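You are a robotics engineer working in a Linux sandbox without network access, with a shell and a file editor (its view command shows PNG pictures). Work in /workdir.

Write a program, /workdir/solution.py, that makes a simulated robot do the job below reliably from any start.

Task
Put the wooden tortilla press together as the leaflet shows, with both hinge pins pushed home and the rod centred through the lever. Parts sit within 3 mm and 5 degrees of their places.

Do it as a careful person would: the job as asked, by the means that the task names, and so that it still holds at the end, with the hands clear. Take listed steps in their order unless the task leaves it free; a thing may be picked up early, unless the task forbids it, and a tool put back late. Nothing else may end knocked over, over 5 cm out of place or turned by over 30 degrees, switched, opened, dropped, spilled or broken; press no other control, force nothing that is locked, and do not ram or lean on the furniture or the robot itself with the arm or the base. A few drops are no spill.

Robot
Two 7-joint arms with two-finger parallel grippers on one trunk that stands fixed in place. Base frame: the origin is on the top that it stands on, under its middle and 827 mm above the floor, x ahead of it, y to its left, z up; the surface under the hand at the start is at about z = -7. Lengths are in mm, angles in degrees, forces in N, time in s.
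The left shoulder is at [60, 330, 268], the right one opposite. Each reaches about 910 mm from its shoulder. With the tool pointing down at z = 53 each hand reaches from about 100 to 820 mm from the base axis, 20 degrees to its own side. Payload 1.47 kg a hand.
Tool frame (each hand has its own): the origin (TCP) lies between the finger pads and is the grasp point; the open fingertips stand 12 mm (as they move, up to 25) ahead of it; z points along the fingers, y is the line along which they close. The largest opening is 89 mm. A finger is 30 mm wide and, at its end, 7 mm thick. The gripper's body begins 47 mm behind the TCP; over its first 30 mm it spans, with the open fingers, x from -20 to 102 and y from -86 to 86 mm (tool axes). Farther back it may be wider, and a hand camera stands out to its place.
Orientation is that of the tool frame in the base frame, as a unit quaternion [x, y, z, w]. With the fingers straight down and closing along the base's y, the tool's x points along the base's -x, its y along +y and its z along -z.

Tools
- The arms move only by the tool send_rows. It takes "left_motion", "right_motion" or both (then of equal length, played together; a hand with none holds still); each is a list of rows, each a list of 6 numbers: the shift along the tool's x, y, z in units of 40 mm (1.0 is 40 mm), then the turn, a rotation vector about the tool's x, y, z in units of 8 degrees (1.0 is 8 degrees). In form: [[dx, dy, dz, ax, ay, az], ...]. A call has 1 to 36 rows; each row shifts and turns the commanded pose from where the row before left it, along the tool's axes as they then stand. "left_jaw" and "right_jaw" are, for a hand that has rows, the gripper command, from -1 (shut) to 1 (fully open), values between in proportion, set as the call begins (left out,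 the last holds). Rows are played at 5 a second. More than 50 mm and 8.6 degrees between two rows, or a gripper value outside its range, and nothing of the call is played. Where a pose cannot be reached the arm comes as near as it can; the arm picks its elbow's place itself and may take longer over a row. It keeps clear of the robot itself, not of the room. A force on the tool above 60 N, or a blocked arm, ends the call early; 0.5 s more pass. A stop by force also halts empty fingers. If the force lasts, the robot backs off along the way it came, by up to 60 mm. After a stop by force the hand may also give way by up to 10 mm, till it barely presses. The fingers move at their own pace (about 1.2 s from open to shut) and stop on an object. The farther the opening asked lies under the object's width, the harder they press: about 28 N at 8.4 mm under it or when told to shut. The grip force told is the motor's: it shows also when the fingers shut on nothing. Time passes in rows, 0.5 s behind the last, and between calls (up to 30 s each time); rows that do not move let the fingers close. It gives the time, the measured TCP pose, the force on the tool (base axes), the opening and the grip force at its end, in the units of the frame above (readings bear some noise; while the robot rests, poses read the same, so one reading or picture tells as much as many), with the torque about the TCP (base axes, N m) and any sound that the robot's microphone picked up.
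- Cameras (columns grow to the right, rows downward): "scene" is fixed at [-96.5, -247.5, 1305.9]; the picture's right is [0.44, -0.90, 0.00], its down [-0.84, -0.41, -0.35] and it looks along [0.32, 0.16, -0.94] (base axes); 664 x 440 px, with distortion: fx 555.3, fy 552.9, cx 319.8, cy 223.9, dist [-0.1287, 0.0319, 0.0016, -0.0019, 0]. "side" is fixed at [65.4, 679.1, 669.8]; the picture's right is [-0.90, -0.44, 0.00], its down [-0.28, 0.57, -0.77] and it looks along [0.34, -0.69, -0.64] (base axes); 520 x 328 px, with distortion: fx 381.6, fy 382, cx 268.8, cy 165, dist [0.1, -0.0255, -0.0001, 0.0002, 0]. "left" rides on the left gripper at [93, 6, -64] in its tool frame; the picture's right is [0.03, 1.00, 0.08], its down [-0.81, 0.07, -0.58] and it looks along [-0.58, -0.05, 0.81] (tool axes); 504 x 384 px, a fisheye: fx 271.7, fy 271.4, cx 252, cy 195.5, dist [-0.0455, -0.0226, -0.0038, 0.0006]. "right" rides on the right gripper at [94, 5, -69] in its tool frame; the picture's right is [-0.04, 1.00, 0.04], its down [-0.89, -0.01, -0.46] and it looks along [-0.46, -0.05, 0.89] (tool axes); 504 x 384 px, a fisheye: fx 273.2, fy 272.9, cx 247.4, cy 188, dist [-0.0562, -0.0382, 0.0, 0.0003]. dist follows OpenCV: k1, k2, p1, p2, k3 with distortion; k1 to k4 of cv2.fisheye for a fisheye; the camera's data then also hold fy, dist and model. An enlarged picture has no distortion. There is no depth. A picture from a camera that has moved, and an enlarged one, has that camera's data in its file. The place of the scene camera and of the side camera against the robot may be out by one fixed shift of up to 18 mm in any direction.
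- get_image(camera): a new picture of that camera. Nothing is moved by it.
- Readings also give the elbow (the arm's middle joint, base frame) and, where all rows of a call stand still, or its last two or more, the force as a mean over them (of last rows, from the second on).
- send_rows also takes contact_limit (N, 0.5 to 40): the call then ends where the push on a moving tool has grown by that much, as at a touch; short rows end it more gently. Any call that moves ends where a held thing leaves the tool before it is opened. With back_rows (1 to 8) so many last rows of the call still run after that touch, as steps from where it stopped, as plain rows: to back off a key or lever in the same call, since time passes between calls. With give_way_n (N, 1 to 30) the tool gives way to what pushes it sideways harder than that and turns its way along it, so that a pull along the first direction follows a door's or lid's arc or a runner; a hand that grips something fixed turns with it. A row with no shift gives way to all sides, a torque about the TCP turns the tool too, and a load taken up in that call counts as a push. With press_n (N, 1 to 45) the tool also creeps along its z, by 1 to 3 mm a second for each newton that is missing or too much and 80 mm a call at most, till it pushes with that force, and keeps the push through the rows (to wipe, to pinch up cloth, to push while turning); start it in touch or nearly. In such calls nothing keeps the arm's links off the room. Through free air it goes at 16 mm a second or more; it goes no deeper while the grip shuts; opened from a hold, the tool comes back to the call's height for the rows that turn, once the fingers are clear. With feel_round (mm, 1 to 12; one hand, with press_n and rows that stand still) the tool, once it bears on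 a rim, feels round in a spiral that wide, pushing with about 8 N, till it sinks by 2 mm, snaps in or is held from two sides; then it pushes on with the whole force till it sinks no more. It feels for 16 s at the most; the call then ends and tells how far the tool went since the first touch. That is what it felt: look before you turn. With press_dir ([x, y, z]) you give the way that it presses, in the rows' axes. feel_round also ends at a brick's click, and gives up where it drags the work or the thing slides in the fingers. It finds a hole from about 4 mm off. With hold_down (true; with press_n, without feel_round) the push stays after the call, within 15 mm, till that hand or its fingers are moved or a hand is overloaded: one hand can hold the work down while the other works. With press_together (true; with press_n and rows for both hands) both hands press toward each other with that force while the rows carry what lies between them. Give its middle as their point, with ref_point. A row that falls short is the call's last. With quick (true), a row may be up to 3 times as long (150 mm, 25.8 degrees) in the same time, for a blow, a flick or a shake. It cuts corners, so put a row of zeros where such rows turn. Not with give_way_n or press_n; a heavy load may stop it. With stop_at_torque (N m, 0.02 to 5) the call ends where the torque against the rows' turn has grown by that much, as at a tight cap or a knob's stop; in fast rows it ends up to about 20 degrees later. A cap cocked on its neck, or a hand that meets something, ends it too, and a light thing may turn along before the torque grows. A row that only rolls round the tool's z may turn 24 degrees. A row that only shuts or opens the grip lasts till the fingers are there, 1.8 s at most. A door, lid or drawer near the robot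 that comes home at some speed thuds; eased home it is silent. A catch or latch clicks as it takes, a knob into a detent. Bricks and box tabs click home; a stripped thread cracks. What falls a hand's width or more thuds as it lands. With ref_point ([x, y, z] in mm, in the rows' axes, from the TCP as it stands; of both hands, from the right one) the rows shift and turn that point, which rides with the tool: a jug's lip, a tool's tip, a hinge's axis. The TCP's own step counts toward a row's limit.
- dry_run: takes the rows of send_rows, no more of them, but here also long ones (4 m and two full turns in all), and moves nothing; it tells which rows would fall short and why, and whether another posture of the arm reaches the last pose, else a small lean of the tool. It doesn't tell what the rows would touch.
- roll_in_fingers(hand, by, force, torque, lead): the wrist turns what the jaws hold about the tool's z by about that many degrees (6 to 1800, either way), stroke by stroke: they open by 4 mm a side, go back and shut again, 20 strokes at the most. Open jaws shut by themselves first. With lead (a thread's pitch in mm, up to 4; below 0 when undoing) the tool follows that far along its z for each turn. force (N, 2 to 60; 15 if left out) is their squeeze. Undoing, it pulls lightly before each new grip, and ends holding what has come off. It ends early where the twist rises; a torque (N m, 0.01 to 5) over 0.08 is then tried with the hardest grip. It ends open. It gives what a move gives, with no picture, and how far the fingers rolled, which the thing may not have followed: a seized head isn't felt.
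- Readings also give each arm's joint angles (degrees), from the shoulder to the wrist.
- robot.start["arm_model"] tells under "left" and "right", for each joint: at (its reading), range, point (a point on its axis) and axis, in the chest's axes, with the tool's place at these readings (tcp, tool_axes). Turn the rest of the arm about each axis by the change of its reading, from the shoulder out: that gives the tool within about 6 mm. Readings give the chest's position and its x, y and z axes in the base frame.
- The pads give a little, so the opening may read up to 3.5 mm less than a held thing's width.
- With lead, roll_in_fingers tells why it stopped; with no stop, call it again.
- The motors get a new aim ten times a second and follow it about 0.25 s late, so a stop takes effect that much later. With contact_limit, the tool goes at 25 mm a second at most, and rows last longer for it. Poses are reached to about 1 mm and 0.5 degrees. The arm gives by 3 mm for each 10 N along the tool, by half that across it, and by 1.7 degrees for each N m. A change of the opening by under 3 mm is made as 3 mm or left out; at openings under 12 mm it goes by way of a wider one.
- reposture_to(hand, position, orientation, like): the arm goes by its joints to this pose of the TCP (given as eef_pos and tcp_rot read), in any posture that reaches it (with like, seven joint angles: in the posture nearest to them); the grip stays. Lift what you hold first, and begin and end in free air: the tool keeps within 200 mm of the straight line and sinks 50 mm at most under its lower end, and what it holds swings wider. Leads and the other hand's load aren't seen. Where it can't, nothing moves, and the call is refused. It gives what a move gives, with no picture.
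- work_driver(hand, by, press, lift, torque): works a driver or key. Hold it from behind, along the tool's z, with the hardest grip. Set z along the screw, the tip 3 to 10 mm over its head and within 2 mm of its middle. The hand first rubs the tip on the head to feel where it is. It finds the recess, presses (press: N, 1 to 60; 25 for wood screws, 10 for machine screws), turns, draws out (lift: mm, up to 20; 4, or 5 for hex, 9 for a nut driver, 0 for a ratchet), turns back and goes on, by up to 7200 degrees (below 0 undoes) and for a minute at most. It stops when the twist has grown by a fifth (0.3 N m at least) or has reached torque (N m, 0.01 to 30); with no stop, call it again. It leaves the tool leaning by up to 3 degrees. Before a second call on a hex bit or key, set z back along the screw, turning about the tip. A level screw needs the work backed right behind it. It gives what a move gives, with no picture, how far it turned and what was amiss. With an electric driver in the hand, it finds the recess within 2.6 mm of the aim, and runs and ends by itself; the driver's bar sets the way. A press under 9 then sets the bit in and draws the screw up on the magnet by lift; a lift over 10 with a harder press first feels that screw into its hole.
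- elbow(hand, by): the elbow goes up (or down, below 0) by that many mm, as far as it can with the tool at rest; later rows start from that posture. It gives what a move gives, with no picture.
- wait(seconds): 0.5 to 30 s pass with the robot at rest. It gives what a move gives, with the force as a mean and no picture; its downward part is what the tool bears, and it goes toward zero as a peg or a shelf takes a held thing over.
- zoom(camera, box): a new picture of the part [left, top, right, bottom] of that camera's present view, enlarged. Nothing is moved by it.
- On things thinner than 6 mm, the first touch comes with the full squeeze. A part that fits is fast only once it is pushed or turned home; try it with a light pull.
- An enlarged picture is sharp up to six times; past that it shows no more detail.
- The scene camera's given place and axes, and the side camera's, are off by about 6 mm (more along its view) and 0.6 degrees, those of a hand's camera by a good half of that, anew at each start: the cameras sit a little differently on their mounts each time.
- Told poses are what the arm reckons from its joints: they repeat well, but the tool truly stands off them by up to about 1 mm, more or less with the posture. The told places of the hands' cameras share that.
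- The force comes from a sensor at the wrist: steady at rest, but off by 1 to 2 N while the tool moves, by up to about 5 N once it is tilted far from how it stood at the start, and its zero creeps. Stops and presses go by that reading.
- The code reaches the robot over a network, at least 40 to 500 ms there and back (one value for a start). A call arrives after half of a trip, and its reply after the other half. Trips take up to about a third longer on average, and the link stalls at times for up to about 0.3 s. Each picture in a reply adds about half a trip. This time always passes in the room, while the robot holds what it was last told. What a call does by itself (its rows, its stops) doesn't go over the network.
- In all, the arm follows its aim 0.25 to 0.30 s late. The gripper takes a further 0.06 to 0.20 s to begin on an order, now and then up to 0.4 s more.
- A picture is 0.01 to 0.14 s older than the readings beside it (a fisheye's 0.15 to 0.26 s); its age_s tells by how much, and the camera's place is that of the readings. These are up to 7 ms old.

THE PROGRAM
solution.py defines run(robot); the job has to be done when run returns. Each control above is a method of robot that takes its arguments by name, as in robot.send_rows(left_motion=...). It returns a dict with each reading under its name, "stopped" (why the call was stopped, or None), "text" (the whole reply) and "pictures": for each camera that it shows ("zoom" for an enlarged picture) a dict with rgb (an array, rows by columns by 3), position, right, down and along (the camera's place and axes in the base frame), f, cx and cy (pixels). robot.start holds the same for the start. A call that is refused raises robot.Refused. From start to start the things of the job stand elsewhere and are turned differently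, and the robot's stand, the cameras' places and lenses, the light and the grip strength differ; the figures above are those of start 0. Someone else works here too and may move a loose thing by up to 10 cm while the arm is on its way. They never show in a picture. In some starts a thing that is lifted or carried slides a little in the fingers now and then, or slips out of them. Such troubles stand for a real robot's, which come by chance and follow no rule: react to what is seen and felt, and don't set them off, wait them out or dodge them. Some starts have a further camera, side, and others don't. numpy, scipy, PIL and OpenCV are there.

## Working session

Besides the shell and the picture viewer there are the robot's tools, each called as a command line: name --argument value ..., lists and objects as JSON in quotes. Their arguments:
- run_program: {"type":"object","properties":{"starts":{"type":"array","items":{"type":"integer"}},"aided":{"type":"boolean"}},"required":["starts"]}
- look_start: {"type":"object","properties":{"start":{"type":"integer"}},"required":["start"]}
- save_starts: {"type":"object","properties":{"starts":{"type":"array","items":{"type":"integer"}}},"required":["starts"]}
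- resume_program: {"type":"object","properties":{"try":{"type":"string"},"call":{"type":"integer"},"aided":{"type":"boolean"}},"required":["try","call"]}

Start 0 reads:
time_s: 0.0
left_eef_pos: [389.7, 40.0, 306.1]
left_tcp_rot: [0.0, 1.0, 0.0, 0.0]
left_ft_force: [0.0, 0.0, 0.0]
left_torque: [0.0, 0.0, 0.0]
left_width: 88.7
left_grip_force: 0.1
left_joint angles: [37.2, -7.9, 3.8, 112.6, 0.5, 75.2, -139.1]
left_elbow: [67.1, 320.0, 564.9]
right_eef_pos: [438.8, -292.0, 282.0]
right_tcp_rot: [0.0, 1.0, -0.001, 0.0]
right_ft_force: [0.0, 0.0, 0.0]
right_torque: [0.0, 0.0, 0.0]
right_width: 88.7
right_grip_force: 0.1
right_joint angles: [83.1, -45.1, -57.2, 124.4, -36.8, 85.3, -141.1]
right_elbow: [81.0, -521.1, 494.9]
chest position: [-0.1, -0.1, 268.0]
chest axes: [[1.0, 0.0001, 0.0], [-0.0001, 1.0, 0.0], [0.0, 0.0, 1.0]]
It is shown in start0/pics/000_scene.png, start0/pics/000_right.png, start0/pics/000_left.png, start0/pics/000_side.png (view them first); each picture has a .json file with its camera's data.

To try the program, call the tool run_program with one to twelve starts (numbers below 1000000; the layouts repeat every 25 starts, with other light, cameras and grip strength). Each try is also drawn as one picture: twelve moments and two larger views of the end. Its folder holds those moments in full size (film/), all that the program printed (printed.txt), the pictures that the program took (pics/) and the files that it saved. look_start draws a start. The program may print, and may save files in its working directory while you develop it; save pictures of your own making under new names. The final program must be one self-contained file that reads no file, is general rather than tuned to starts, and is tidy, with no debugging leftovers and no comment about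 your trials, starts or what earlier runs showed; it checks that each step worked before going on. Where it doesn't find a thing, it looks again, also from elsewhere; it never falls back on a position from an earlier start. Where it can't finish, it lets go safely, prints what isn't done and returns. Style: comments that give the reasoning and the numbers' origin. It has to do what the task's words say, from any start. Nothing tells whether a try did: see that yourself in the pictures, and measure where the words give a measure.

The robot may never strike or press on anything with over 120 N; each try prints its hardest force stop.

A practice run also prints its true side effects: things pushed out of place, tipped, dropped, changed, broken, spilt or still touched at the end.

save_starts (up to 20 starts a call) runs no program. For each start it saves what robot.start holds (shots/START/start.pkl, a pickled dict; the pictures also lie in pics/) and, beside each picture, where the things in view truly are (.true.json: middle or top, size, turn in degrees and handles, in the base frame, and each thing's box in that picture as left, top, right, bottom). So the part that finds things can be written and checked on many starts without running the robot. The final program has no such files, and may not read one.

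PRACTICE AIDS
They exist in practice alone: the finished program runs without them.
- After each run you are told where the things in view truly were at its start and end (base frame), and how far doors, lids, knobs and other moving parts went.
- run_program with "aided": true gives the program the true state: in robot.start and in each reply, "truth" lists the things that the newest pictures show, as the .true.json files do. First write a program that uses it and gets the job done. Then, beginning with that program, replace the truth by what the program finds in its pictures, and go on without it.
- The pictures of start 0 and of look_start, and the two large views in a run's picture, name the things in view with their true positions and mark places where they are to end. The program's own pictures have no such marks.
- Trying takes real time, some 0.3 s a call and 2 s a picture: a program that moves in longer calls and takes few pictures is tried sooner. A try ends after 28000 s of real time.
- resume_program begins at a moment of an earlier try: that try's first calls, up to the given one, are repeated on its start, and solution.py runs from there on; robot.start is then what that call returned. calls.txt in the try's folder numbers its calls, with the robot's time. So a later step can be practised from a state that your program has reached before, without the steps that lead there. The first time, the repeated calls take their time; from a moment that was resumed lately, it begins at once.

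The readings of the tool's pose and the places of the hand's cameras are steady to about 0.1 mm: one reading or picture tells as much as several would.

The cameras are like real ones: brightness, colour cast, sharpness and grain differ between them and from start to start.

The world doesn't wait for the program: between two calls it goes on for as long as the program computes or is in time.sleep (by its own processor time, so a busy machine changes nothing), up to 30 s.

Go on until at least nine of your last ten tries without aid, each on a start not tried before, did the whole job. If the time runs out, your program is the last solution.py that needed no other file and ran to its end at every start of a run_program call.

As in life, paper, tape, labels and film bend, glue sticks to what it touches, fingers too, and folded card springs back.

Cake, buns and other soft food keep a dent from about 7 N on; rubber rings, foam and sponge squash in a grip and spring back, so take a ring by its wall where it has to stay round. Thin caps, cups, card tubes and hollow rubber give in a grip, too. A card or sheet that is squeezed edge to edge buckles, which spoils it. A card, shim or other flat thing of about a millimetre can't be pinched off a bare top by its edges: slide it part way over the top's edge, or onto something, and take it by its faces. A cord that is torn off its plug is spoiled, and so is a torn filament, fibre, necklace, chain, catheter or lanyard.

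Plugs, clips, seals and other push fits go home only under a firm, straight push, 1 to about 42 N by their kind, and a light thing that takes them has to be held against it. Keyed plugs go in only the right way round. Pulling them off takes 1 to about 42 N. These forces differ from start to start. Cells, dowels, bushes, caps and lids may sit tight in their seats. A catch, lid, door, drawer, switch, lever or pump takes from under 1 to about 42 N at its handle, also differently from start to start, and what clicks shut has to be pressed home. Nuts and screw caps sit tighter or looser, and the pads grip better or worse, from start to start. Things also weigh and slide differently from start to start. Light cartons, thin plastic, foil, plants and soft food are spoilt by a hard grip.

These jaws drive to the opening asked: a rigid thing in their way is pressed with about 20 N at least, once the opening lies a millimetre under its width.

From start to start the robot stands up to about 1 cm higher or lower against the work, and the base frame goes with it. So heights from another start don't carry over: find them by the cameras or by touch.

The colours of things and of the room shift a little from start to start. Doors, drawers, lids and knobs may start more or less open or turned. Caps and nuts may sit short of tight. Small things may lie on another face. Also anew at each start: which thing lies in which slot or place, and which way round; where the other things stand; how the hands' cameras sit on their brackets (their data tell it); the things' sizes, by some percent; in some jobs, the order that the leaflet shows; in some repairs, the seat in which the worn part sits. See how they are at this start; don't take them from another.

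```bash
cd /workdir; ls -laR . | head -50; cat start0/pics/*.json; nproc; free -g; python3 -c "import cv2, scipy, numpy; print(cv2.__version__, scipy.__version__, numpy.__version__)"
```

```text
.:
total 16
drwxr-xr-x  4 agent agent 4096 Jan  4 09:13 .
drwxr-xr-x 22 root  root  4096 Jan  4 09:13 ..
drwxr-xr-x  2 agent agent 4096 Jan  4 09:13 pics
drwxr-xr-x  3 agent agent 4096 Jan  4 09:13 start0

./pics:
total 8
drwxr-xr-x 2 agent agent 4096 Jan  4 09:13 .
drwxr-xr-x 4 agent agent 4096 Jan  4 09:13 ..

./start0:
total 12
drwxr-xr-x 3 agent agent 4096 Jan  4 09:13 .
drwxr-xr-x 4 agent agent 4096 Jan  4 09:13 ..
drwxr-xr-x 2 agent agent 4096 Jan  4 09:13 pics

./start0/pics:
total 1300
drwxr-xr-x 2 agent agent   4096 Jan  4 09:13 .
drwxr-xr-x 3 agent agent   4096 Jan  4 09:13 ..
-rw-r--r-- 1 agent agent    274 Jan  1  1970 000_left.json
-rw-r--r-- 1 agent agent 253182 Jan  1  1970 000_left.png
-rw-r--r-- 1 agent agent    272 Jan  1  1970 000_right.json
-rw-r--r-- 1 agent agent 283769 Jan  1  1970 000_right.png
-rw-r--r-- 1 agent agent    275 Jan  1  1970 000_scene.json
-rw-r--r-- 1 agent agent 475712 Jan  1  1970 000_scene.png
-rw-r--r-- 1 agent agent    270 Jan  1  1970 000_side.json
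-rw-r--r-- 1 agent agent 285649 Jan  1  1970 000_side.png
{"position": [297.2, 45.6, 371.0], "right": [-0.0291, 0.9961, -0.0827], "down": [0.8146, 0.0715, 0.5757], "along": [0.5793, -0.0506, -0.8135], "f": 271.7, "cx": 252.0, "cy": 195.5, "fy": 271.4, "dist": [-0.0455, -0.0226, -0.0038, 0.0006], "model": "fisheye", "age_s": 0.229}{"position": [344.8, -286.8, 351.0], "right": [0.0374, 0.9985, -0.0407], "down": [0.8866, -0.0144, 0.4624], "along": [0.4612, -0.0534, -0.8857], "f": 273.2, "cx": 247.4, "cy": 188.0, "fy": 272.9, "dist": [-0.0562, -0.0382, 0.0, 0.0003], "model": "fisheye", "age_s": 0.195}{"position": [-96.5, -247.5, 1305.9], "right": [0.4414, -0.8973, 0.0], "down": [-0.8397, -0.413, -0.3526], "along": [0.3164, 0.1556, -0.9358], "f": 555.3, "cx": 319.8, "cy": 223.9, "fy": 552.9, "dist": [-0.1287, 0.0319, 0.0016, -0.0019, 0], "model": "radial", "age_s": 0.037}{"position": [65.4, 679.1, 669.8], "right": [-0.8993, -0.4374, 0.0], "down": [-0.2797, 0.575, -0.7688], "along": [0.3363, -0.6914, -0.6394], "f": 381.6, "cx": 268.8, "cy": 165.0, "fy": 382.0, "dist": [0.1, -0.0255, -0.0001, 0.0002, 0], "model": "radial", "age_s": 0.055}2
               total        used        free      shared  buff/cache   available
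Mem:               3           0           3           0           0           3
Swap:              0           0           0
4.12.0 1.16.1 2.3.5
```

View /workdir/start0/pics/000_scene.png

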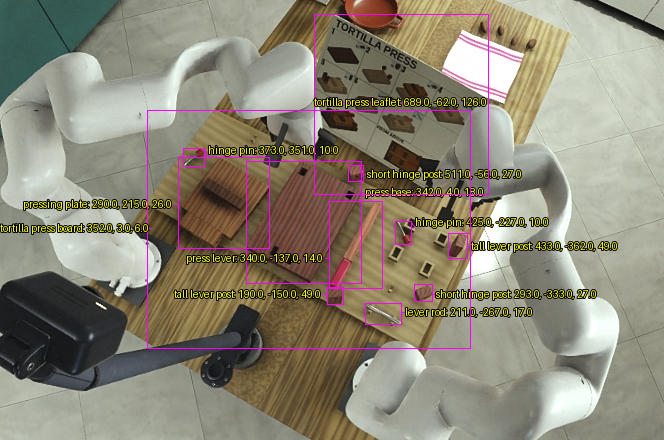

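View /workdir/start0/pics/000_right.png

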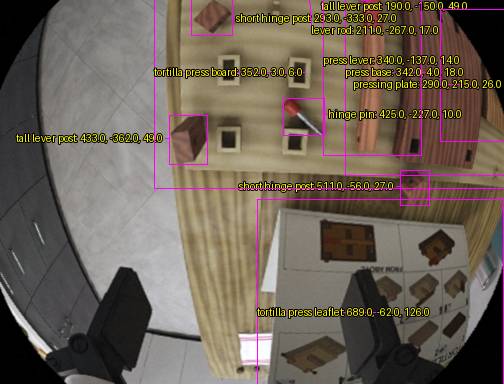

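View /workdir/start0/pics/000_left.png

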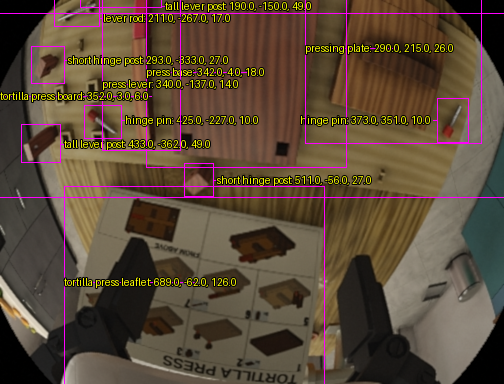

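View /workdir/start0/pics/000_side.png

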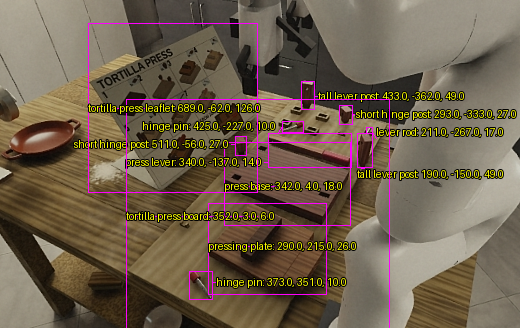

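save_starts --starts '[0,1,2,3,4,5,6,7,8,9,10,11]'

```text
shots/0: start.pkl, pics/000_scene.true.json, pics/000_right.true.json, pics/000_left.true.json, pics/000_side.true.json
shots/1: start.pkl, pics/000_scene.true.json, pics/000_right.true.json, pics/000_left.true.json, pics/000_side.true.json
shots/2: start.pkl, pics/000_scene.true.json, pics/000_right.true.json, pics/000_left.true.json, pics/000_side.true.json
shots/3: start.pkl, pics/000_scene.true.json, pics/000_right.true.json, pics/000_left.true.json, pics/000_side.true.json
shots/4: start.pkl, pics/000_scene.true.json, pics/000_right.true.json, pics/000_left.true.json, pics/000_side.true.json
shots/5: start.pkl, pics/000_scene.true.json, pics/000_right.true.json, pics/000_left.true.json, pics/000_side.true.json
shots/6: start.pkl, pics/000_scene.true.json, pics/000_right.true.json, pics/000_left.true.json, pics/000_side.true.json
shots/7: start.pkl, pics/000_scene.true.json, pics/000_right.true.json, pics/000_left.true.json, pics/000_side.true.json
shots/8: start.pkl, pics/000_scene.true.json, pics/000_right.true.json, pics/000_left.true.json, pics/000_side.true.json
shots/9: start.pkl, pics/000_scene.true.json, pics/000_right.true.json, pics/000_left.true.json, pics/000_side.true.json
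shots/10: start.pkl, pics/000_scene.true.json, pics/000_right.true.json, pics/000_left.true.json, pics/000_side.true.json
shots/11: start.pkl, pics/000_scene.true.json, pics/000_right.true.json, pics/000_left.true.json, pics/000_side.true.json
```

```bash
cd /workdir; ls -R shots | head -40; cat shots/0/pics/*scene.true.json
```

```text
shots:
0
1
10
11
2
3
4
5
6
7
8
9

shots/0:
pics
start.pkl

shots/0/pics:
000_left.json
000_left.png
000_left.true.json
000_right.json
000_right.png
000_right.true.json
000_scene.json
000_scene.png
000_scene.true.json
000_side.json
000_side.png
000_side.true.json

shots/1:
pics
start.pkl

shots/1/pics:
000_left.json
000_left.png
000_left.true.json
{"time_s": 0.0, "things": [{"name": "press base", "centre": [342.0, 4.0, 18.0], "size": [178.0, 267.0, 30.0], "yaw": -93.0, "tilt": 0, "foot_top_z": [3.0, 33.0], "box": [246, 161, 361, 283]}, {"name": "short hinge post", "centre": [293.0, -333.0, 27.0], "size": [24.0, 34.0, 48.0], "yaw": -133.0, "tilt": 0, "foot_top_z": [3.0, 51.0], "box": [414, 284, 432, 301]}, {"name": "tall lever post", "centre": [190.0, -150.0, 49.0], "size": [20.0, 34.0, 91.0], "yaw": -149.0, "tilt": 0, "foot_top_z": [3.0, 94.0], "box": [327, 287, 343, 304]}, {"name": "hinge pin", "centre": [373.0, 351.0, 10.0], "size": [65.0, 18.0, 18.0], "yaw": -23.0, "tilt": 11, "foot_top_z": [-3.0, 24.0], "box": [183, 148, 204, 166]}, {"name": "short hinge post", "centre": [511.0, -56.0, 27.0], "size": [24.0, 34.0, 48.0], "yaw": 40.0, "tilt": 0, "foot_top_z": [3.0, 51.0], "box": [348, 165, 363, 181]}, {"name": "tall lever post", "centre": [433.0, -362.0, 49.0], "size": [20.0, 34.0, 91.0], "yaw": 95.0, "tilt": 0, "foot_top_z": [3.0, 94.0], "box": [448, 233, 467, 258]}, {"name": "hinge pin", "centre": [425.0, -227.0, 10.0], "size": [65.0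, 18.0, 18.0], "yaw": -131.0, "tilt": 11, "foot_top_z": [-3.0, 24.0], "box": [395, 221, 411, 244]}, {"name": "pressing plate", "centre": [290.0, 215.0, 26.0], "size": [158.0, 207.0, 46.0], "yaw": 83.0, "tilt": 0, "foot_top_z": [3.0, 49.0], "box": [178, 157, 269, 248]}, {"name": "press lever", "centre": [340.0, -137.0, 14.0], "size": [23.0, 245.0, 22.0], "yaw": 88.0, "tilt": 0, "foot_top_z": [3.0, 25.0], "box": [329, 201, 382, 288]}, {"name": "lever rod", "centre": [211.0, -267.0, 17.0], "size": [93.0, 8.0, 8.0], "yaw": 87.0, "tilt": 15, "foot_top_z": [12.0, 22.0], "box": [365, 303, 401, 324]}, {"name": "tortilla press board", "centre": [352.0, 3.0, 6.0], "size": [772.0, 327.0, 25.0], "yaw": -93.0, "tilt": 0, "foot_top_z": [-7.0, 18.0], "box": [147, 110, 470, 348]}, {"name": "tortilla press leaflet", "centre": [689.0, -62.0, 126.0], "size": [420.0, 193.0, 265.0], "yaw": -98.0, "tilt": 0, "foot_top_z": [-7.0, 259.0], "box": [314, 14, 488, 194]}]}
```

```bash
cd /workdir; mkdir -p v; python3 - <<'E'
import pickle, json
from PIL import Image
s=pickle.load(open('shots/0/start.pkl','rb'))
for k,v in s.items():
    if k=='pictures':
        for c,p in v.items():
            print(c,{a:(b if a!='rgb' else b.shape) for a,b in p.items()})
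    else: print(k,v)
W=Image.new('RGB',(664*3,440*2))
for i in range(6):
    W.paste(Image.open(f'shots/{i}/pics/000_scene.png'),((i%3)*664,(i//3)*440))
W.save('v/a.png')
for i in range(6):
    W.paste(Image.open(f'shots/{i+6}/pics/000_scene.png'),((i%3)*664,(i//3)*440))
W.save('v/b.png')
for i in range(12):
    print(i)
    for t in sorted(json.load(open(f'shots/{i}/pics/000_scene.true.json'))['things'],key=lambda t:t['name']):
        print('  ',{k:v for k,v in t.items() if k!='box'}.values())
E
```

```text
stopped None
text time_s: 0.0
left_eef_pos: [389.7, 40.0, 306.1]
left_tcp_rot: [0.0, 1.0, 0.0, 0.0]
left_ft_force: [0.0, 0.0, 0.0]
left_torque: [0.0, 0.0, 0.0]
left_width: 88.7
left_grip_force: 0.1
left_joint angles: [37.2, -7.9, 3.8, 112.6, 0.5, 75.2, -139.1]
left_elbow: [67.1, 320.0, 564.9]
right_eef_pos: [438.8, -292.0, 282.0]
right_tcp_rot: [0.0, 1.0, -0.001, 0.0]
right_ft_force: [0.0, 0.0, 0.0]
right_torque: [0.0, 0.0, 0.0]
right_width: 88.7
right_grip_force: 0.1
right_joint angles: [83.1, -45.1, -57.2, 124.4, -36.8, 85.3, -141.1]
right_elbow: [81.0, -521.1, 494.9]
chest position: [-0.1, -0.1, 268.0]
chest axes: [[1.0, 0.0001, 0.0], [-0.0001, 1.0, 0.0], [0.0, 0.0, 1.0]]
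time_s 0.0
left_eef_pos [389.7, 40.0, 306.1]
left_tcp_rot [0.0, 1.0, 0.0, 0.0]
left_ft_force [0.0, 0.0, 0.0]
left_torque [0.0, 0.0, 0.0]
left_width 88.7
left_grip_force 0.1
left_joint angles [37.2, -7.9, 3.8, 112.6, 0.5, 75.2, -139.1]
left_elbow [67.1, 320.0, 564.9]
right_eef_pos [438.8, -292.0, 282.0]
right_tcp_rot [0.0, 1.0, -0.001, 0.0]
right_ft_force [0.0, 0.0, 0.0]
right_torque [0.0, 0.0, 0.0]
right_width 88.7
right_grip_force 0.1
right_joint angles [83.1, -45.1, -57.2, 124.4, -36.8, 85.3, -141.1]
right_elbow [81.0, -521.1, 494.9]
chest position [-0.1, -0.1, 268.0]
chest axes [[1.0, 0.0001, 0.0], [-0.0001, 1.0, 0.0], [0.0, 0.0, 1.0]]
scene {'position': array([ -96.5, -247.5, 1305.9]), 'right': array([ 0.4414, -0.8973,  0.    ]), 'down': array([-0.8397, -0.413 , -0.3526]), 'along': array([ 0.3164,  0.1556, -0.9358]), 'f': 555.3, 'cx': 319.8, 'cy': 223.9, 'fy': 552.9, 'dist': array([-0.1287,  0.0319,  0.0016, -0.0019,  0.    ]), 'model': 'radial', 'age_s': 0.037, 'rgb': (440, 664, 3)}
right {'position': array([ 344.8, -286.8,  351. ]), 'right': array([ 0.0374,  0.9985, -0.0407]), 'down': array([ 0.8866, -0.0144,  0.4624]), 'along': array([ 0.4612, -0.0534, -0.8857]), 'f': 273.2, 'cx': 247.4, 'cy': 188.0, 'fy': 272.9, 'dist': array([-0.0562, -0.0382,  0.    ,  0.0003]), 'model': 'fisheye', 'age_s': 0.195, 'rgb': (384, 504, 3)}
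left {'position': array([297.2,  45.6, 371. ]), 'right': array([-0.0291,  0.9961, -0.0827]), 'down': array([0.8146, 0.0715, 0.5757]), 'along': array([ 0.5793, -0.0506, -0.8135]), 'f': 271.7, 'cx': 252.0, 'cy': 195.5, 'fy': 271.4, 'dist': array([-0.0455, -0.0226, -0.0038,  0.0006]), 'model': 'fisheye', 'age_s': 0.229, 'rgb': (384, 504, 3)}
side {'position': array([ 65.4, 679.1, 669.8]), 'right': array([-0.8993, -0.4374,  0.    ]), 'down': array([-0.2797,  0.575 , -0.7688]), 'along': array([ 0.3363, -0.6914, -0.6394]), 'f': 381.6, 'cx': 268.8, 'cy': 165.0, 'fy': 382.0, 'dist': array([ 0.1   , -0.0255, -0.0001,  0.0002,  0.    ]), 'model': 'radial', 'age_s': 0.055, 'rgb': (328, 520, 3)}
arm_model {'left': {'at': [37.24, -7.85, 3.82, 112.61, 0.55, 75.22, -139.09], 'range': [[-175.0, 175.0], [-116.0, 118.0], [-175.0, 175.0], [-3.0, 181.0], [-175.0, 175.0], [-95.0, 178.0], [-175.0, 175.0]], 'point': [[60.0, 330.0, 0.0], [60.0, 330.0, 0.0], [28.1, 354.2, 290.3], [67.3, 320.0, 297.4], [332.2, 89.8, 285.1], [332.2, 89.8, 285.1], [389.6, 40.0, 188.1]], 'axis': [[0.0, 0.0, -1.0], [0.6051, 0.7961, 0.0], [0.1088, -0.0827, -0.9906], [0.6564, 0.7544, 0.0091], [-0.731, 0.6329, 0.255], [0.6545, 0.756, -0.0001], [0.0, 0.0002, 1.0]], 'slides': [False, False, False, False, False, False, False], 'tcp': [389.6, 40.0, 38.3], 'tool_axes': [[-1.0, -0.0004, 0.0], [-0.0004, 1.0, -0.0002], [0.0, -0.0002, -1.0]]}, 'right': {'at': [83.07, -45.1, -57.23, 124.39, -36.77, 85.31, -141.07], 'range': [[-175.0, 175.0], [-116.0, 118.0], [-175.0, 175.0], [-3.0, 181.0], [-175.0, 175.0], [-95.0, 178.0], [-175.0, 175.0]], 'point': [[60.0, -330.0, 0.0], [60.0, -330.0, 0.0], [35.0, -536.0, 206.9], [81.2, -521.4, 227.0], [379.8, -339.7, 260.7], [379.8, -339.7, 260.7], [438.9, -292.0, 163.7]], 'axis': [[0.0, 0.0, 1.0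], [-0.9927, 0.1206, 0.0], [-0.0854, -0.7031, 0.7059], [-0.4658, 0.6545, 0.5955], [0.7751, 0.6265, -0.0823], [-0.6287, 0.7777, -0.0012], [0.0004, -0.0013, -1.0]], 'slides': [False, False, False, False, False, False, False], 'tcp': [439.0, -292.2, 13.9], 'tool_axes': [[-1.0, -0.0003, -0.0004], [-0.0003, 1.0, -0.0013], [0.0004, -0.0013, -1.0]]}}
0
   dict_values(['hinge pin', [373.0, 351.0, 10.0], [65.0, 18.0, 18.0], -23.0, 11, [-3.0, 24.0]])
   dict_values(['hinge pin', [425.0, -227.0, 10.0], [65.0, 18.0, 18.0], -131.0, 11, [-3.0, 24.0]])
   dict_values(['lever rod', [211.0, -267.0, 17.0], [93.0, 8.0, 8.0], 87.0, 15, [12.0, 22.0]])
   dict_values(['press base', [342.0, 4.0, 18.0], [178.0, 267.0, 30.0], -93.0, 0, [3.0, 33.0]])
   dict_values(['press lever', [340.0, -137.0, 14.0], [23.0, 245.0, 22.0], 88.0, 0, [3.0, 25.0]])
   dict_values(['pressing plate', [290.0, 215.0, 26.0], [158.0, 207.0, 46.0], 83.0, 0, [3.0, 49.0]])
   dict_values(['short hinge post', [293.0, -333.0, 27.0], [24.0, 34.0, 48.0], -133.0, 0, [3.0, 51.0]])
   dict_values(['short hinge post', [511.0, -56.0, 27.0], [24.0, 34.0, 48.0], 40.0, 0, [3.0, 51.0]])
   dict_values(['tall lever post', [190.0, -150.0, 49.0], [20.0, 34.0, 91.0], -149.0, 0, [3.0, 94.0]])
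   dict_values(['tall lever post', [433.0, -362.0, 49.0], [20.0, 34.0, 91.0], 95.0, 0, [3.0, 94.0]])
   dict_values(['tortilla press board', [352.0, 3.0, 6.0], [772.0, 327.0, 25.0], -93.0, 0, [-7.0, 18.0]])
   dict_values(['tortilla press leaflet', [689.0, -62.0, 126.0], [420.0, 193.0, 265.0], -98.0, 0, [-7.0, 259.0]])
1
   dict_values(['hinge pin', [484.0, 278.0, 11.0], [65.0, 18.0, 18.0], -29.0, 11, [-2.0, 24.0]])
   dict_values(['hinge pin', [290.0, -186.0, 11.0], [65.0, 18.0, 18.0], -120.0, 11, [-2.0, 24.0]])
   dict_values(['lever rod', [232.0, -250.0, 18.0], [92.0, 8.0, 8.0], -88.0, 15, [13.0, 22.0]])
   dict_values(['press base', [293.0, 37.0, 19.0], [176.0, 264.0, 29.0], -175.0, 0, [4.0, 33.0]])
   dict_values(['press lever', [352.0, -123.0, 15.0], [23.0, 242.0, 22.0], 94.0, 0, [4.0, 26.0]])
   dict_values(['pressing plate', [279.0, 311.0, 27.0], [157.0, 205.0, 45.0], 73.0, 0, [4.0, 49.0]])
   dict_values(['short hinge post', [207.0, -147.0, 28.0], [23.0, 33.0, 47.0], 9.0, 0, [4.0, 51.0]])
   dict_values(['short hinge post', [505.0, -247.0, 28.0], [23.0, 33.0, 47.0], -179.0, 0, [4.0, 51.0]])
   dict_values(['tall lever post', [351.0, -326.0, 49.0], [20.0, 33.0, 90.0], 87.0, 0, [4.0, 94.0]])
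   dict_values(['tall lever post', [488.0, -338.0, 49.0], [20.0, 33.0, 90.0], -70.0, 0, [4.0, 94.0]])
   dict_values(['tortilla press board', [347.0, 29.0, 6.0], [764.0, 323.0, 24.0], -88.0, 0, [-6.0, 19.0]])
   dict_values(['tortilla press leaflet', [673.0, 122.0, 127.0], [420.0, 193.0, 265.0], -91.0, 0, [-6.0, 260.0]])
2
   dict_values(['hinge pin', [469.0, 345.0, 8.0], [63.0, 17.0, 17.0], -173.0, 22, [-12.0, 27.0]])
   dict_values(['hinge pin', [287.0, -334.0, 11.0], [63.0, 17.0, 17.0], -129.0, 11, [-2.0, 24.0]])
   dict_values(['lever rod', [236.0, -250.0, 18.0], [89.0, 8.0, 8.0], -84.0, 15, [13.0, 22.0]])
   dict_values(['press base', [353.0, 132.0, 19.0], [171.0, 256.0, 28.0], 99.0, 0, [5.0, 33.0]])
   dict_values(['press lever', [298.0, -88.0, 15.0], [22.0, 234.0, 21.0], -39.0, 0, [5.0, 25.0]])
   dict_values(['pressing plate', [302.0, 346.0, 26.0], [152.0, 198.0, 44.0], -179.0, 0, [5.0, 48.0]])
   dict_values(['short hinge post', [426.0, -49.0, 27.0], [23.0, 32.0, 45.0], -31.0, 0, [5.0, 50.0]])
   dict_values(['short hinge post', [370.0, -224.0, 27.0], [23.0, 32.0, 45.0], 92.0, 0, [5.0, 50.0]])
   dict_values(['tall lever post', [358.0, -342.0, 48.0], [19.0, 32.0, 87.0], -56.0, 0, [5.0, 92.0]])
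   dict_values(['tall lever post', [444.0, -249.0, 48.0], [19.0, 32.0, 87.0], -39.0, 0, [5.0, 92.0]])
   dict_values(['tortilla press board', [332.0, 26.0, 7.0], [739.0, 313.0, 24.0], -84.0, 0, [-5.0, 19.0]])
   dict_values(['tortilla press leaflet', [649.0, 68.0, 128.0], [420.0, 193.0, 265.0], -87.0, 0, [-5.0, 260.0]])
3
   dict_values(['hinge pin', [434.0, 351.0, 12.0], [64.0, 18.0, 18.0], -90.0, 11, [-2.0, 25.0]])
   dict_values(['hinge pin', [466.0, -229.0, 12.0], [64.0, 18.0, 18.0], 138.0, 11, [-2.0, 25.0]])
   dict_values(['lever rod', [244.0, -250.0, 18.0], [92.0, 8.0, 8.0], -84.0, 15, [14.0, 23.0]])
   dict_values(['press base', [369.0, 65.0, 20.0], [176.0, 264.0, 29.0], -82.0, 0, [5.0, 34.0]])
   dict_values(['press lever', [395.0, -95.0, 16.0], [22.0, 241.0, 21.0], 105.0, 0, [5.0, 26.0]])
   dict_values(['pressing plate', [235.0, 284.0, 27.0], [156.0, 204.0, 45.0], 95.0, 0, [5.0, 50.0]])
   dict_values(['short hinge post', [289.0, -325.0, 28.0], [23.0, 33.0, 47.0], -163.0, 0, [5.0, 52.0]])
   dict_values(['short hinge post', [522.0, -304.0, 28.0], [23.0, 33.0, 47.0], 20.0, 0, [5.0, 52.0]])
   dict_values(['tall lever post', [350.0, -277.0, 50.0], [20.0, 33.0, 90.0], -170.0, 0, [5.0, 95.0]])
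   dict_values(['tall lever post', [602.0, -270.0, 12.0], [20.0, 33.0, 90.0], -140.0, 90, [-5.0, 28.0]])
   dict_values(['tortilla press board', [341.0, 35.0, 7.0], [762.0, 322.0, 24.0], -84.0, 0, [-5.0, 20.0]])
   dict_values(['tortilla press leaflet', [691.0, -37.0, 128.0], [420.0, 193.0, 265.0], -86.0, 0, [-5.0, 260.0]])
4
   dict_values(['hinge pin', [611.0, 249.0, 5.0], [62.0, 17.0, 17.0], -63.0, 131, [-10.0, 21.0]])
   dict_values(['hinge pin', [423.0, -366.0, 12.0], [62.0, 17.0, 17.0], -56.0, 11, [-2.0, 26.0]])
   dict_values(['lever rod', [230.0, -247.0, 21.0], [88.0, 7.0, 7.0], 85.0, 15, [16.0, 25.0]])
   dict_values(['press base', [364.0, 5.0, 22.0], [169.0, 253.0, 28.0], -95.0, 0, [8.0, 36.0]])
   dict_values(['press lever', [502.0, -293.0, 18.0], [22.0, 231.0, 21.0], -7.0, 0, [8.0, 29.0]])
   dict_values(['pressing plate', [349.0, 267.0, 29.0], [150.0, 196.0, 43.0], 68.0, 0, [8.0, 51.0]])
   dict_values(['short hinge post', [449.0, -196.0, 30.0], [22.0, 32.0, 45.0], -54.0, 0, [8.0, 53.0]])
   dict_values(['short hinge post', [293.0, -211.0, 30.0], [22.0, 32.0, 45.0], -88.0, 0, [8.0, 53.0]])
   dict_values(['tall lever post', [545.0, 23.0, 42.0], [19.0, 32.0, 86.0], -114.0, 0, [-1.0, 85.0]])
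   dict_values(['tall lever post', [141.0, -131.0, 8.0], [19.0, 32.0, 86.0], 148.0, 90, [-1.0, 17.0]])
   dict_values(['tortilla press board', [374.0, 4.0, 10.0], [731.0, 309.0, 23.0], -95.0, 0, [-1.0, 22.0]])
   dict_values(['tortilla press leaflet', [682.0, -135.0, 131.0], [420.0, 193.0, 265.0], -96.0, 0, [-1.0, 264.0]])
5
   dict_values(['hinge pin', [467.0, 364.0, 12.0], [65.0, 18.0, 18.0], 177.0, 11, [-1.0, 26.0]])
   dict_values(['hinge pin', [371.0, -252.0, 12.0], [65.0, 18.0, 18.0], 124.0, 11, [-1.0, 26.0]])
   dict_values(['lever rod', [257.0, -267.0, 19.0], [92.0, 8.0, 8.0], -88.0, 15, [14.0, 24.0]])
   dict_values(['press base', [372.0, 31.0, 20.0], [177.0, 265.0, 29.0], -90.0, 0, [5.0, 35.0]])
   dict_values(['press lever', [405.0, -131.0, 16.0], [23.0, 242.0, 22.0], 109.0, 0, [5.0, 27.0]])
   dict_values(['pressing plate', [285.0, 282.0, 28.0], [157.0, 205.0, 45.0], 8.0, 0, [5.0, 51.0]])
   dict_values(['short hinge post', [492.0, -347.0, 29.0], [24.0, 33.0, 47.0], -146.0, 0, [5.0, 53.0]])
   dict_values(['short hinge post', [231.0, -158.0, 29.0], [24.0, 33.0, 47.0], -171.0, 0, [5.0, 53.0]])
   dict_values(['tall lever post', [525.0, -279.0, 51.0], [20.0, 33.0, 90.0], 70.0, 0, [5.0, 96.0]])
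   dict_values(['tall lever post', [212.0, -300.0, 41.0], [20.0, 33.0, 90.0], -162.0, 0, [-4.0, 86.0]])
   dict_values(['tortilla press board', [375.0, 12.0, 8.0], [765.0, 324.0, 25.0], -88.0, 0, [-4.0, 20.0]])
   dict_values(['tortilla press leaflet', [719.0, 67.0, 128.0], [420.0, 193.0, 265.0], -81.0, 0, [-4.0, 261.0]])
6
   dict_values(['hinge pin', [563.0, 271.0, 5.0], [61.0, 17.0, 17.0], -158.0, 14, [-10.0, 20.0]])
   dict_values(['hinge pin', [416.0, -333.0, 6.0], [61.0, 17.0, 17.0], 151.0, 11, [-7.0, 19.0]])
   dict_values(['lever rod', [241.0, -299.0, 12.0], [87.0, 7.0, 7.0], 84.0, 15, [8.0, 17.0]])
   dict_values(['press base', [346.0, -65.0, 14.0], [167.0, 251.0, 28.0], -98.0, 0, [0.0, 27.0]])
   dict_values(['press lever', [379.0, -205.0, 10.0], [21.0, 229.0, 20.0], 86.0, 0, [0.0, 20.0]])
   dict_values(['pressing plate', [343.0, 210.0, 21.0], [148.0, 194.0, 43.0], 12.0, 0, [0.0, 42.0]])
   dict_values(['short hinge post', [521.0, -417.0, 13.0], [22.0, 32.0, 45.0], -138.0, 0, [-10.0, 35.0]])
   dict_values(['short hinge post', [522.0, -144.0, 22.0], [22.0, 32.0, 45.0], -1.0, 0, [0.0, 44.0]])
   dict_values(['tall lever post', [193.0, -264.0, 33.0], [19.0, 32.0, 85.0], 85.0, 0, [-10.0, 76.0]])
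   dict_values(['tall lever post', [439.0, -267.0, 42.0], [19.0, 32.0, 85.0], 80.0, 0, [0.0, 85.0]])
   dict_values(['tortilla press board', [386.0, -52.0, 2.0], [724.0, 306.0, 23.0], -96.0, 0, [-10.0, 14.0]])
   dict_values(['tortilla press leaflet', [738.0, 3.0, 123.0], [420.0, 193.0, 265.0], -106.0, 0, [-10.0, 256.0]])
7
   dict_values(['hinge pin', [441.0, 95.0, 11.0], [66.0, 18.0, 18.0], 117.0, 11, [-3.0, 24.0]])
   dict_values(['hinge pin', [250.0, -250.0, 11.0], [66.0, 18.0, 18.0], 106.0, 11, [-3.0, 24.0]])
   dict_values(['lever rod', [194.0, -298.0, 18.0], [93.0, 8.0, 8.0], -95.0, 15, [13.0, 22.0]])
   dict_values(['press base', [335.0, -31.0, 19.0], [179.0, 268.0, 30.0], -95.0, 0, [4.0, 34.0]])
   dict_values(['press lever', [342.0, -182.0, 15.0], [23.0, 245.0, 22.0], 78.0, 0, [4.0, 26.0]])
   dict_values(['pressing plate', [290.0, 158.0, 27.0], [159.0, 207.0, 46.0], -99.0, 0, [4.0, 49.0]])
   dict_values(['short hinge post', [492.0, -119.0, 28.0], [24.0, 34.0, 48.0], 0.0, 0, [4.0, 51.0]])
   dict_values(['short hinge post', [493.0, -197.0, 28.0], [24.0, 34.0, 48.0], 174.0, 0, [4.0, 51.0]])
   dict_values(['tall lever post', [495.0, -45.0, 49.0], [20.0, 34.0, 91.0], -171.0, 0, [4.0, 95.0]])
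   dict_values(['tall lever post', [390.0, -359.0, 49.0], [20.0, 34.0, 91.0], -103.0, 0, [4.0, 95.0]])
   dict_values(['tortilla press board', [345.0, -32.0, 6.0], [774.0, 328.0, 25.0], -95.0, 0, [-6.0, 19.0]])
   dict_values(['tortilla press leaflet', [702.0, -104.0, 126.0], [420.0, 193.0, 265.0], -106.0, 0, [-6.0, 259.0]])
8
   dict_values(['hinge pin', [497.0, 226.0, 13.0], [62.0, 17.0, 17.0], -151.0, 17, [-4.0, 31.0]])
   dict_values(['hinge pin', [462.0, -123.0, 16.0], [62.0, 17.0, 17.0], -3.0, 11, [3.0, 29.0]])
   dict_values(['lever rod', [254.0, -260.0, 22.0], [88.0, 8.0, 8.0], 94.0, 15, [18.0, 27.0]])
   dict_values(['press base', [398.0, 57.0, 23.0], [169.0, 254.0, 28.0], 104.0, 0, [9.0, 37.0]])
   dict_values(['press lever', [290.0, -122.0, 19.0], [22.0, 232.0, 21.0], 59.0, 0, [9.0, 30.0]])
   dict_values(['pressing plate', [337.0, 249.0, 31.0], [150.0, 197.0, 43.0], 87.0, 0, [9.0, 52.0]])
   dict_values(['short hinge post', [249.0, -346.0, 32.0], [23.0, 32.0, 45.0], 78.0, 0, [9.0, 54.0]])
   dict_values(['short hinge post', [406.0, -347.0, 32.0], [23.0, 32.0, 45.0], -143.0, 0, [9.0, 54.0]])
   dict_values(['tall lever post', [569.0, -164.0, 9.0], [19.0, 32.0, 87.0], 164.0, 90, [0.0, 19.0]])
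   dict_values(['tall lever post', [421.0, -233.0, 52.0], [19.0, 32.0, 87.0], -132.0, 0, [9.0, 96.0]])
   dict_values(['tortilla press board', [357.0, 11.0, 11.0], [734.0, 310.0, 24.0], -86.0, 0, [0.0, 23.0]])
   dict_values(['tortilla press leaflet', [690.0, 66.0, 132.0], [420.0, 193.0, 265.0], -82.0, 0, [0.0, 265.0]])
9
   dict_values(['hinge pin', [498.0, 185.0, 6.0], [63.0, 17.0, 17.0], -165.0, 7, [-6.0, 19.0]])
   dict_values(['hinge pin', [445.0, -362.0, -3.0], [63.0, 17.0, 17.0], -171.0, 117, [-18.0, 12.0]])
   dict_values(['lever rod', [270.0, -245.0, 13.0], [89.0, 8.0, 8.0], 94.0, 15, [8.0, 18.0]])
   dict_values(['press base', [267.0, 33.0, 14.0], [171.0, 257.0, 29.0], 7.0, 0, [0.0, 28.0]])
   dict_values(['press lever', [390.0, -127.0, 10.0], [22.0, 235.0, 21.0], 108.0, 0, [0.0, 21.0]])
   dict_values(['pressing plate', [329.0, 278.0, 22.0], [152.0, 199.0, 44.0], 97.0, 0, [0.0, 43.0]])
   dict_values(['short hinge post', [598.0, -153.0, 2.0], [23.0, 32.0, 46.0], -179.0, 90, [-10.0, 13.0]])
   dict_values(['short hinge post', [592.0, -20.0, 2.0], [23.0, 32.0, 46.0], -79.0, 90, [-10.0, 13.0]])
   dict_values(['tall lever post', [154.0, -186.0, 0.0], [19.0, 32.0, 88.0], 127.0, 90, [-10.0, 9.0]])
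   dict_values(['tall lever post', [453.0, -161.0, 43.0], [19.0, 32.0, 88.0], 168.0, 0, [0.0, 87.0]])
   dict_values(['tortilla press board', [373.0, 29.0, 2.0], [742.0, 314.0, 24.0], -86.0, 0, [-10.0, 14.0]])
   dict_values(['tortilla press leaflet', [718.0, -74.0, 123.0], [420.0, 193.0, 265.0], -90.0, 0, [-10.0, 255.0]])
10
   dict_values(['hinge pin', [461.0, 334.0, 15.0], [65.0, 18.0, 18.0], -149.0, 6, [3.0, 28.0]])
   dict_values(['hinge pin', [509.0, -153.0, 15.0], [65.0, 18.0, 18.0], -93.0, 6, [3.0, 28.0]])
   dict_values(['lever rod', [233.0, -299.0, 22.0], [93.0, 8.0, 8.0], 92.0, 15, [17.0, 27.0]])
   dict_values(['press base', [340.0, 3.0, 23.0], [179.0, 268.0, 30.0], -96.0, 0, [8.0, 38.0]])
   dict_values(['press lever', [352.0, -149.0, 19.0], [23.0, 245.0, 22.0], 90.0, 0, [8.0, 30.0]])
   dict_values(['pressing plate', [301.0, 225.0, 31.0], [159.0, 207.0, 46.0], -6.0, 0, [8.0, 54.0]])
   dict_values(['short hinge post', [353.0, -299.0, 32.0], [24.0, 34.0, 48.0], 140.0, 0, [8.0, 56.0]])
   dict_values(['short hinge post', [501.0, -380.0, 32.0], [24.0, 34.0, 48.0], -112.0, 0, [8.0, 56.0]])
   dict_values(['tall lever post', [201.0, -200.0, 54.0], [20.0, 34.0, 91.0], -137.0, 0, [8.0, 100.0]])
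   dict_values(['tall lever post', [435.0, -338.0, 54.0], [20.0, 34.0, 91.0], -35.0, 0, [8.0, 100.0]])
   dict_values(['tortilla press board', [349.0, -16.0, 11.0], [774.0, 327.0, 25.0], -88.0, 0, [-2.0, 23.0]])
   dict_values(['tortilla press leaflet', [713.0, 22.0, 131.0], [420.0, 193.0, 265.0], -85.0, 0, [-2.0, 264.0]])
11
   dict_values(['hinge pin', [468.0, 175.0, 4.0], [61.0, 17.0, 17.0], -136.0, 20, [-13.0, 21.0]])
   dict_values(['hinge pin', [177.0, -331.0, -3.0], [61.0, 17.0, 17.0], 62.0, 11, [-16.0, 10.0]])
   dict_values(['lever rod', [230.0, -245.0, 12.0], [87.0, 7.0, 7.0], -86.0, 15, [8.0, 17.0]])
   dict_values(['press base', [331.0, 29.0, 13.0], [167.0, 250.0, 28.0], -88.0, 0, [0.0, 27.0]])
   dict_values(['press lever', [355.0, -101.0, 10.0], [21.0, 229.0, 20.0], 99.0, 0, [0.0, 20.0]])
   dict_values(['pressing plate', [230.0, 263.0, 21.0], [148.0, 194.0, 43.0], 11.0, 0, [-1.0, 42.0]])
   dict_values(['short hinge post', [265.0, -251.0, 22.0], [22.0, 32.0, 44.0], 47.0, 0, [0.0, 44.0]])
   dict_values(['short hinge post', [505.0, -28.0, 12.0], [22.0, 32.0, 44.0], 114.0, 0, [-10.0, 35.0]])
   dict_values(['tall lever post', [416.0, -315.0, 42.0], [19.0, 32.0, 85.0], -117.0, 0, [0.0, 85.0]])
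   dict_values(['tall lever post', [326.0, -262.0, 42.0], [19.0, 32.0, 85.0], -127.0, 0, [0.0, 85.0]])
   dict_values(['tortilla press board', [329.0, 23.0, 2.0], [723.0, 306.0, 23.0], -86.0, 0, [-10.0, 13.0]])
   dict_values(['tortilla press leaflet', [688.0, -17.0, 123.0], [420.0, 193.0, 265.0], -74.0, 0, [-10.0, 256.0]])
```

View /workdir/v/a.png

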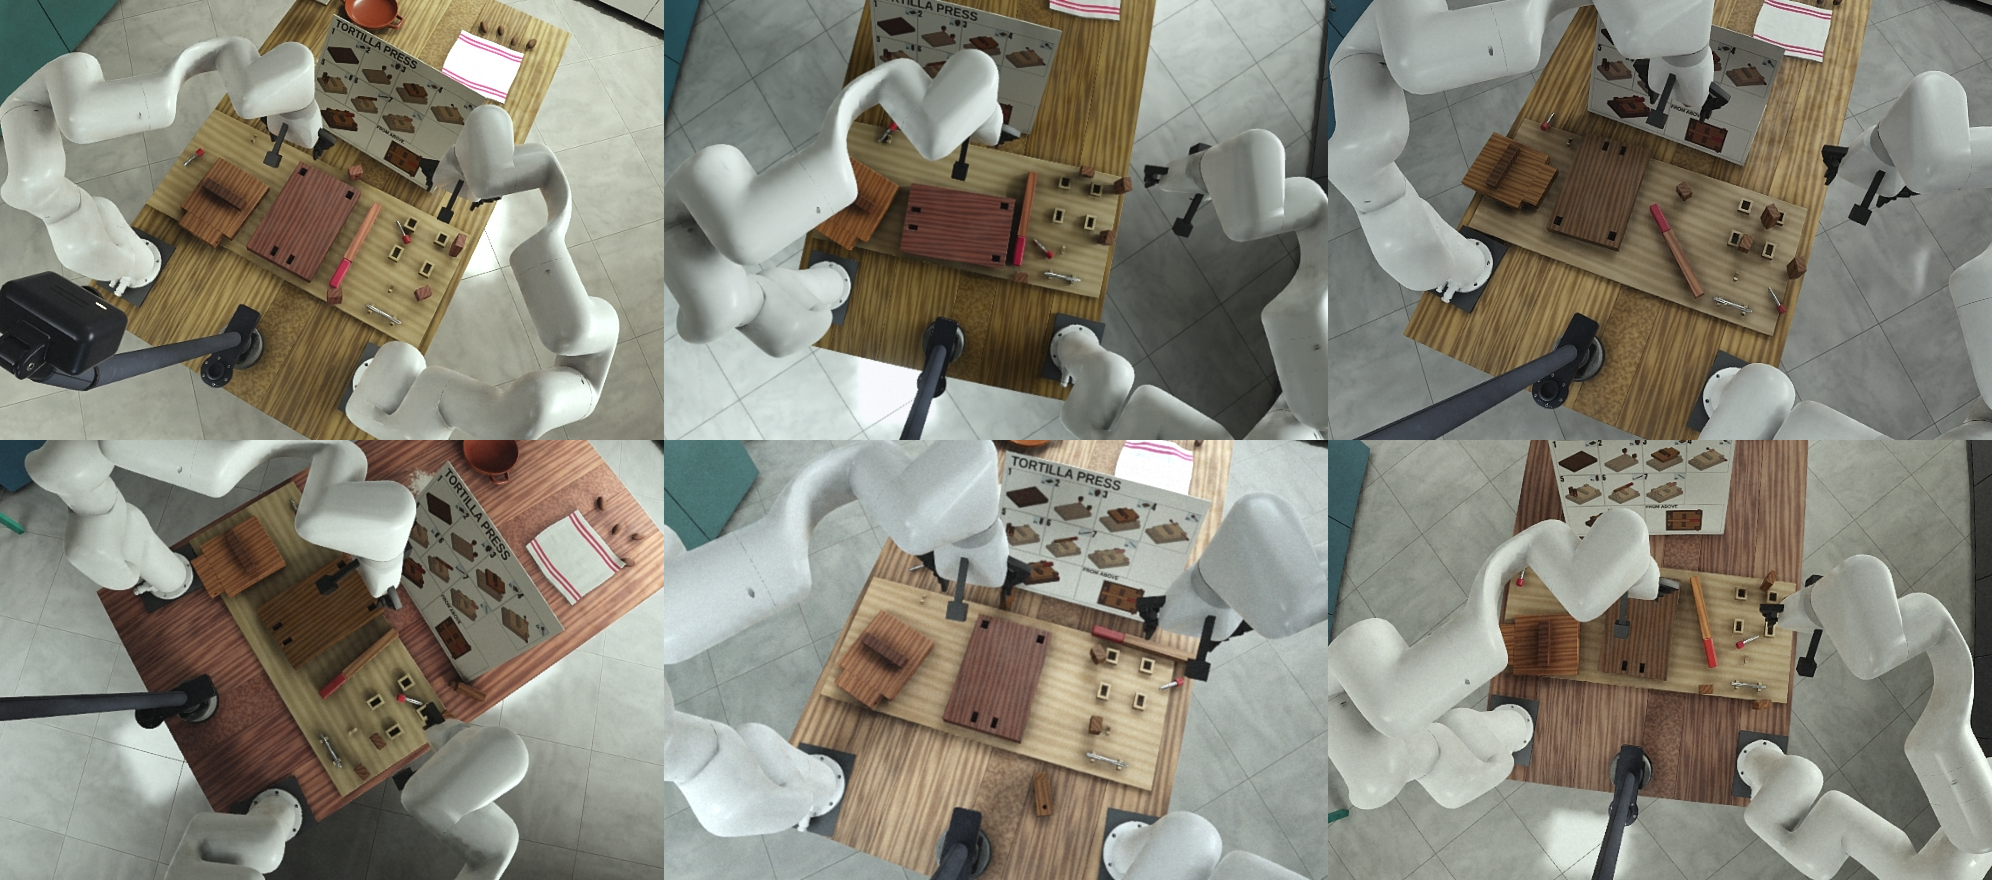

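```bash
cd /workdir; cat > solution.py <<'E'
import numpy as np
def run(robot):
    for cam,box in [('scene',[335,5,560,180]),('scene',[335,15,445,100]),('scene',[440,25,560,115]),('scene',[330,65,450,155]),('scene',[420,90,540,180])]:
        r=robot.zoom(camera=cam,box=box)
        print(r['text'], {k:(v if k!='rgb' else v.shape) for k,v in r['pictures']['zoom'].items()})
E
```

```text
(no output)
```

run_program --starts '[4]'

```text
start 4: the program ran to its end; ended at 1 s after 5 calls; force stops 0; side effects: none; picture: runs/002_start4/film.png
truly, at the start (base frame, mm): press base middle [364.0, 5.0, 22.0], turned -95.0 degrees; short hinge post middle [449.0, -196.0, 30.0], turned -54.0 degrees; tall lever post middle [545.0, 23.0, 42.0], turned -114.0 degrees; hinge pin middle [611.0, 249.0, 5.0], turned -63.0 degrees; short hinge post middle [293.0, -211.0, 30.0], turned -88.0 degrees; tall lever post middle [141.0, -131.0, 8.0], turned 148.0 degrees; hinge pin middle [423.0, -366.0, 12.0], turned -56.0 degrees; pressing plate middle [349.0, 267.0, 29.0], turned 68.0 degrees; press lever middle [502.0, -293.0, 18.0], turned -7.0 degrees; lever rod middle [230.0, -247.0, 21.0], turned 85.0 degrees; tortilla press board middle [374.0, 4.0, 10.0], turned -95.0 degrees; tortilla press leaflet middle [682.0, -135.0, 131.0], turned -96.0 degrees
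truly, at the end (base frame, mm): press base middle [364.0, 5.0, 22.0], turned -95.0 degrees; short hinge post middle [449.0, -196.0, 30.0], turned -54.0 degrees; tall lever post middle [545.0, 23.0, 42.0], turned -114.0 degrees; hinge pin middle [611.0, 249.0, 5.0], turned -63.0 degrees; short hinge post middle [293.0, -211.0, 30.0], turned -88.0 degrees; tall lever post middle [141.0, -131.0, 8.0], turned 148.0 degrees; hinge pin middle [423.0, -366.0, 12.0], turned -56.0 degrees; pressing plate middle [349.0, 267.0, 29.0], turned 68.0 degrees; press lever middle [502.0, -293.0, 18.0], turned -7.0 degrees; lever rod middle [230.0, -247.0, 21.0], turned 85.0 degrees; tortilla press board middle [374.0, 4.0, 10.0], turned -95.0 degrees; tortilla press leaflet middle [682.0, -135.0, 131.0], turned -96.0 degrees
2.38 times; it has an f, cx and cy of its own {'position': array([-14. , -83.2, 998.8]), 'right': array([ 0.1975, -0.9803,  0.    ]), 'down': array([-0.9101, -0.1834, -0.3716]), 'along': array([ 0.3642,  0.0734, -0.9284]), 'f': 1157.9, 'cx': 62.9, 'cy': 557.4, 'age_s': 0.046, 'rgb': (441, 664, 3)}
4.92 times; it has an f, cx and cy of its own {'position': array([-14. , -83.2, 998.8]), 'right': array([ 0.1975, -0.9803,  0.    ]), 'down': array([-0.9101, -0.1834, -0.3716]), 'along': array([ 0.3642,  0.0734, -0.9284]), 'f': 2390.2, 'cx': 77.1, 'cy': 1078.9, 'age_s': 0.049, 'rgb': (441, 664, 3)}
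4.53 times; it has an f, cx and cy of its own {'position': array([-14. , -83.2, 998.8]), 'right': array([ 0.1975, -0.9803,  0.    ]), 'down': array([-0.9101, -0.1834, -0.3716]), 'along': array([ 0.3642,  0.0734, -0.9284]), 'f': 2202.1, 'cx': -418.6, 'cy': 961.7, 'age_s': 0.042, 'rgb': (441, 664, 3)}
4.76 times; it has an f, cx and cy of its own {'position': array([-14. , -83.2, 998.8]), 'right': array([ 0.1975, -0.9803,  0.    ]), 'down': array([-0.9101, -0.1834, -0.3716]), 'along': array([ 0.3642,  0.0734, -0.9284]), 'f': 2313.5, 'cx': 87.0, 'cy': 793.6, 'age_s': 0.045, 'rgb': (441, 664, 3)}
4.71 times; it has an f, cx and cy of its own {'position': array([-14. , -83.2, 998.8]), 'right': array([ 0.1975, -0.9803,  0.    ]), 'down': array([-0.9101, -0.1834, -0.3716]), 'along': array([ 0.3642,  0.0734, -0.9284]), 'f': 2291.2, 'cx': -344.2, 'cy': 672.6, 'age_s': 0.048, 'rgb': (441, 664, 3)}
```

look_start --start 4

```text
time_s: 0.0
left_eef_pos: [389.3, 44.9, 339.6]
left_tcp_rot: [0.0, 1.0, -0.001, 0.001]
left_ft_force: [0.0, 0.0, 0.0]
left_torque: [0.0, 0.0, 0.0]
left_width: 88.7
left_grip_force: 0.1
left_joint angles: [38.4, -8.6, 2.2, 107.9, 0.4, 80.5, -139.4]
left_elbow: [65.1, 322.9, 566.0]
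right_eef_pos: [369.0, -279.5, 340.0]
right_tcp_rot: [-0.001, 1.0, 0.0, 0.0]
right_ft_force: [0.0, 0.0, 0.0]
right_torque: [0.0, 0.0, 0.0]
right_width: 88.7
right_grip_force: 0.1
right_joint angles: [61.7, -42.7, -34.8, 126.7, -22.8, 90.5, -145.6]
right_elbow: [7.0, -491.1, 513.1]
chest position: [0.2, -0.0, 267.8]
chest axes: [[1.0, 0.0001, 0.0], [-0.0001, 1.0, 0.0], [0.0, 0.0, 1.0]]
pictures: runs/003_start4/pics/000_scene.png, runs/003_start4/pics/000_right.png, runs/003_start4/pics/000_left.png, runs/003_start4/pics/000_side.png
```

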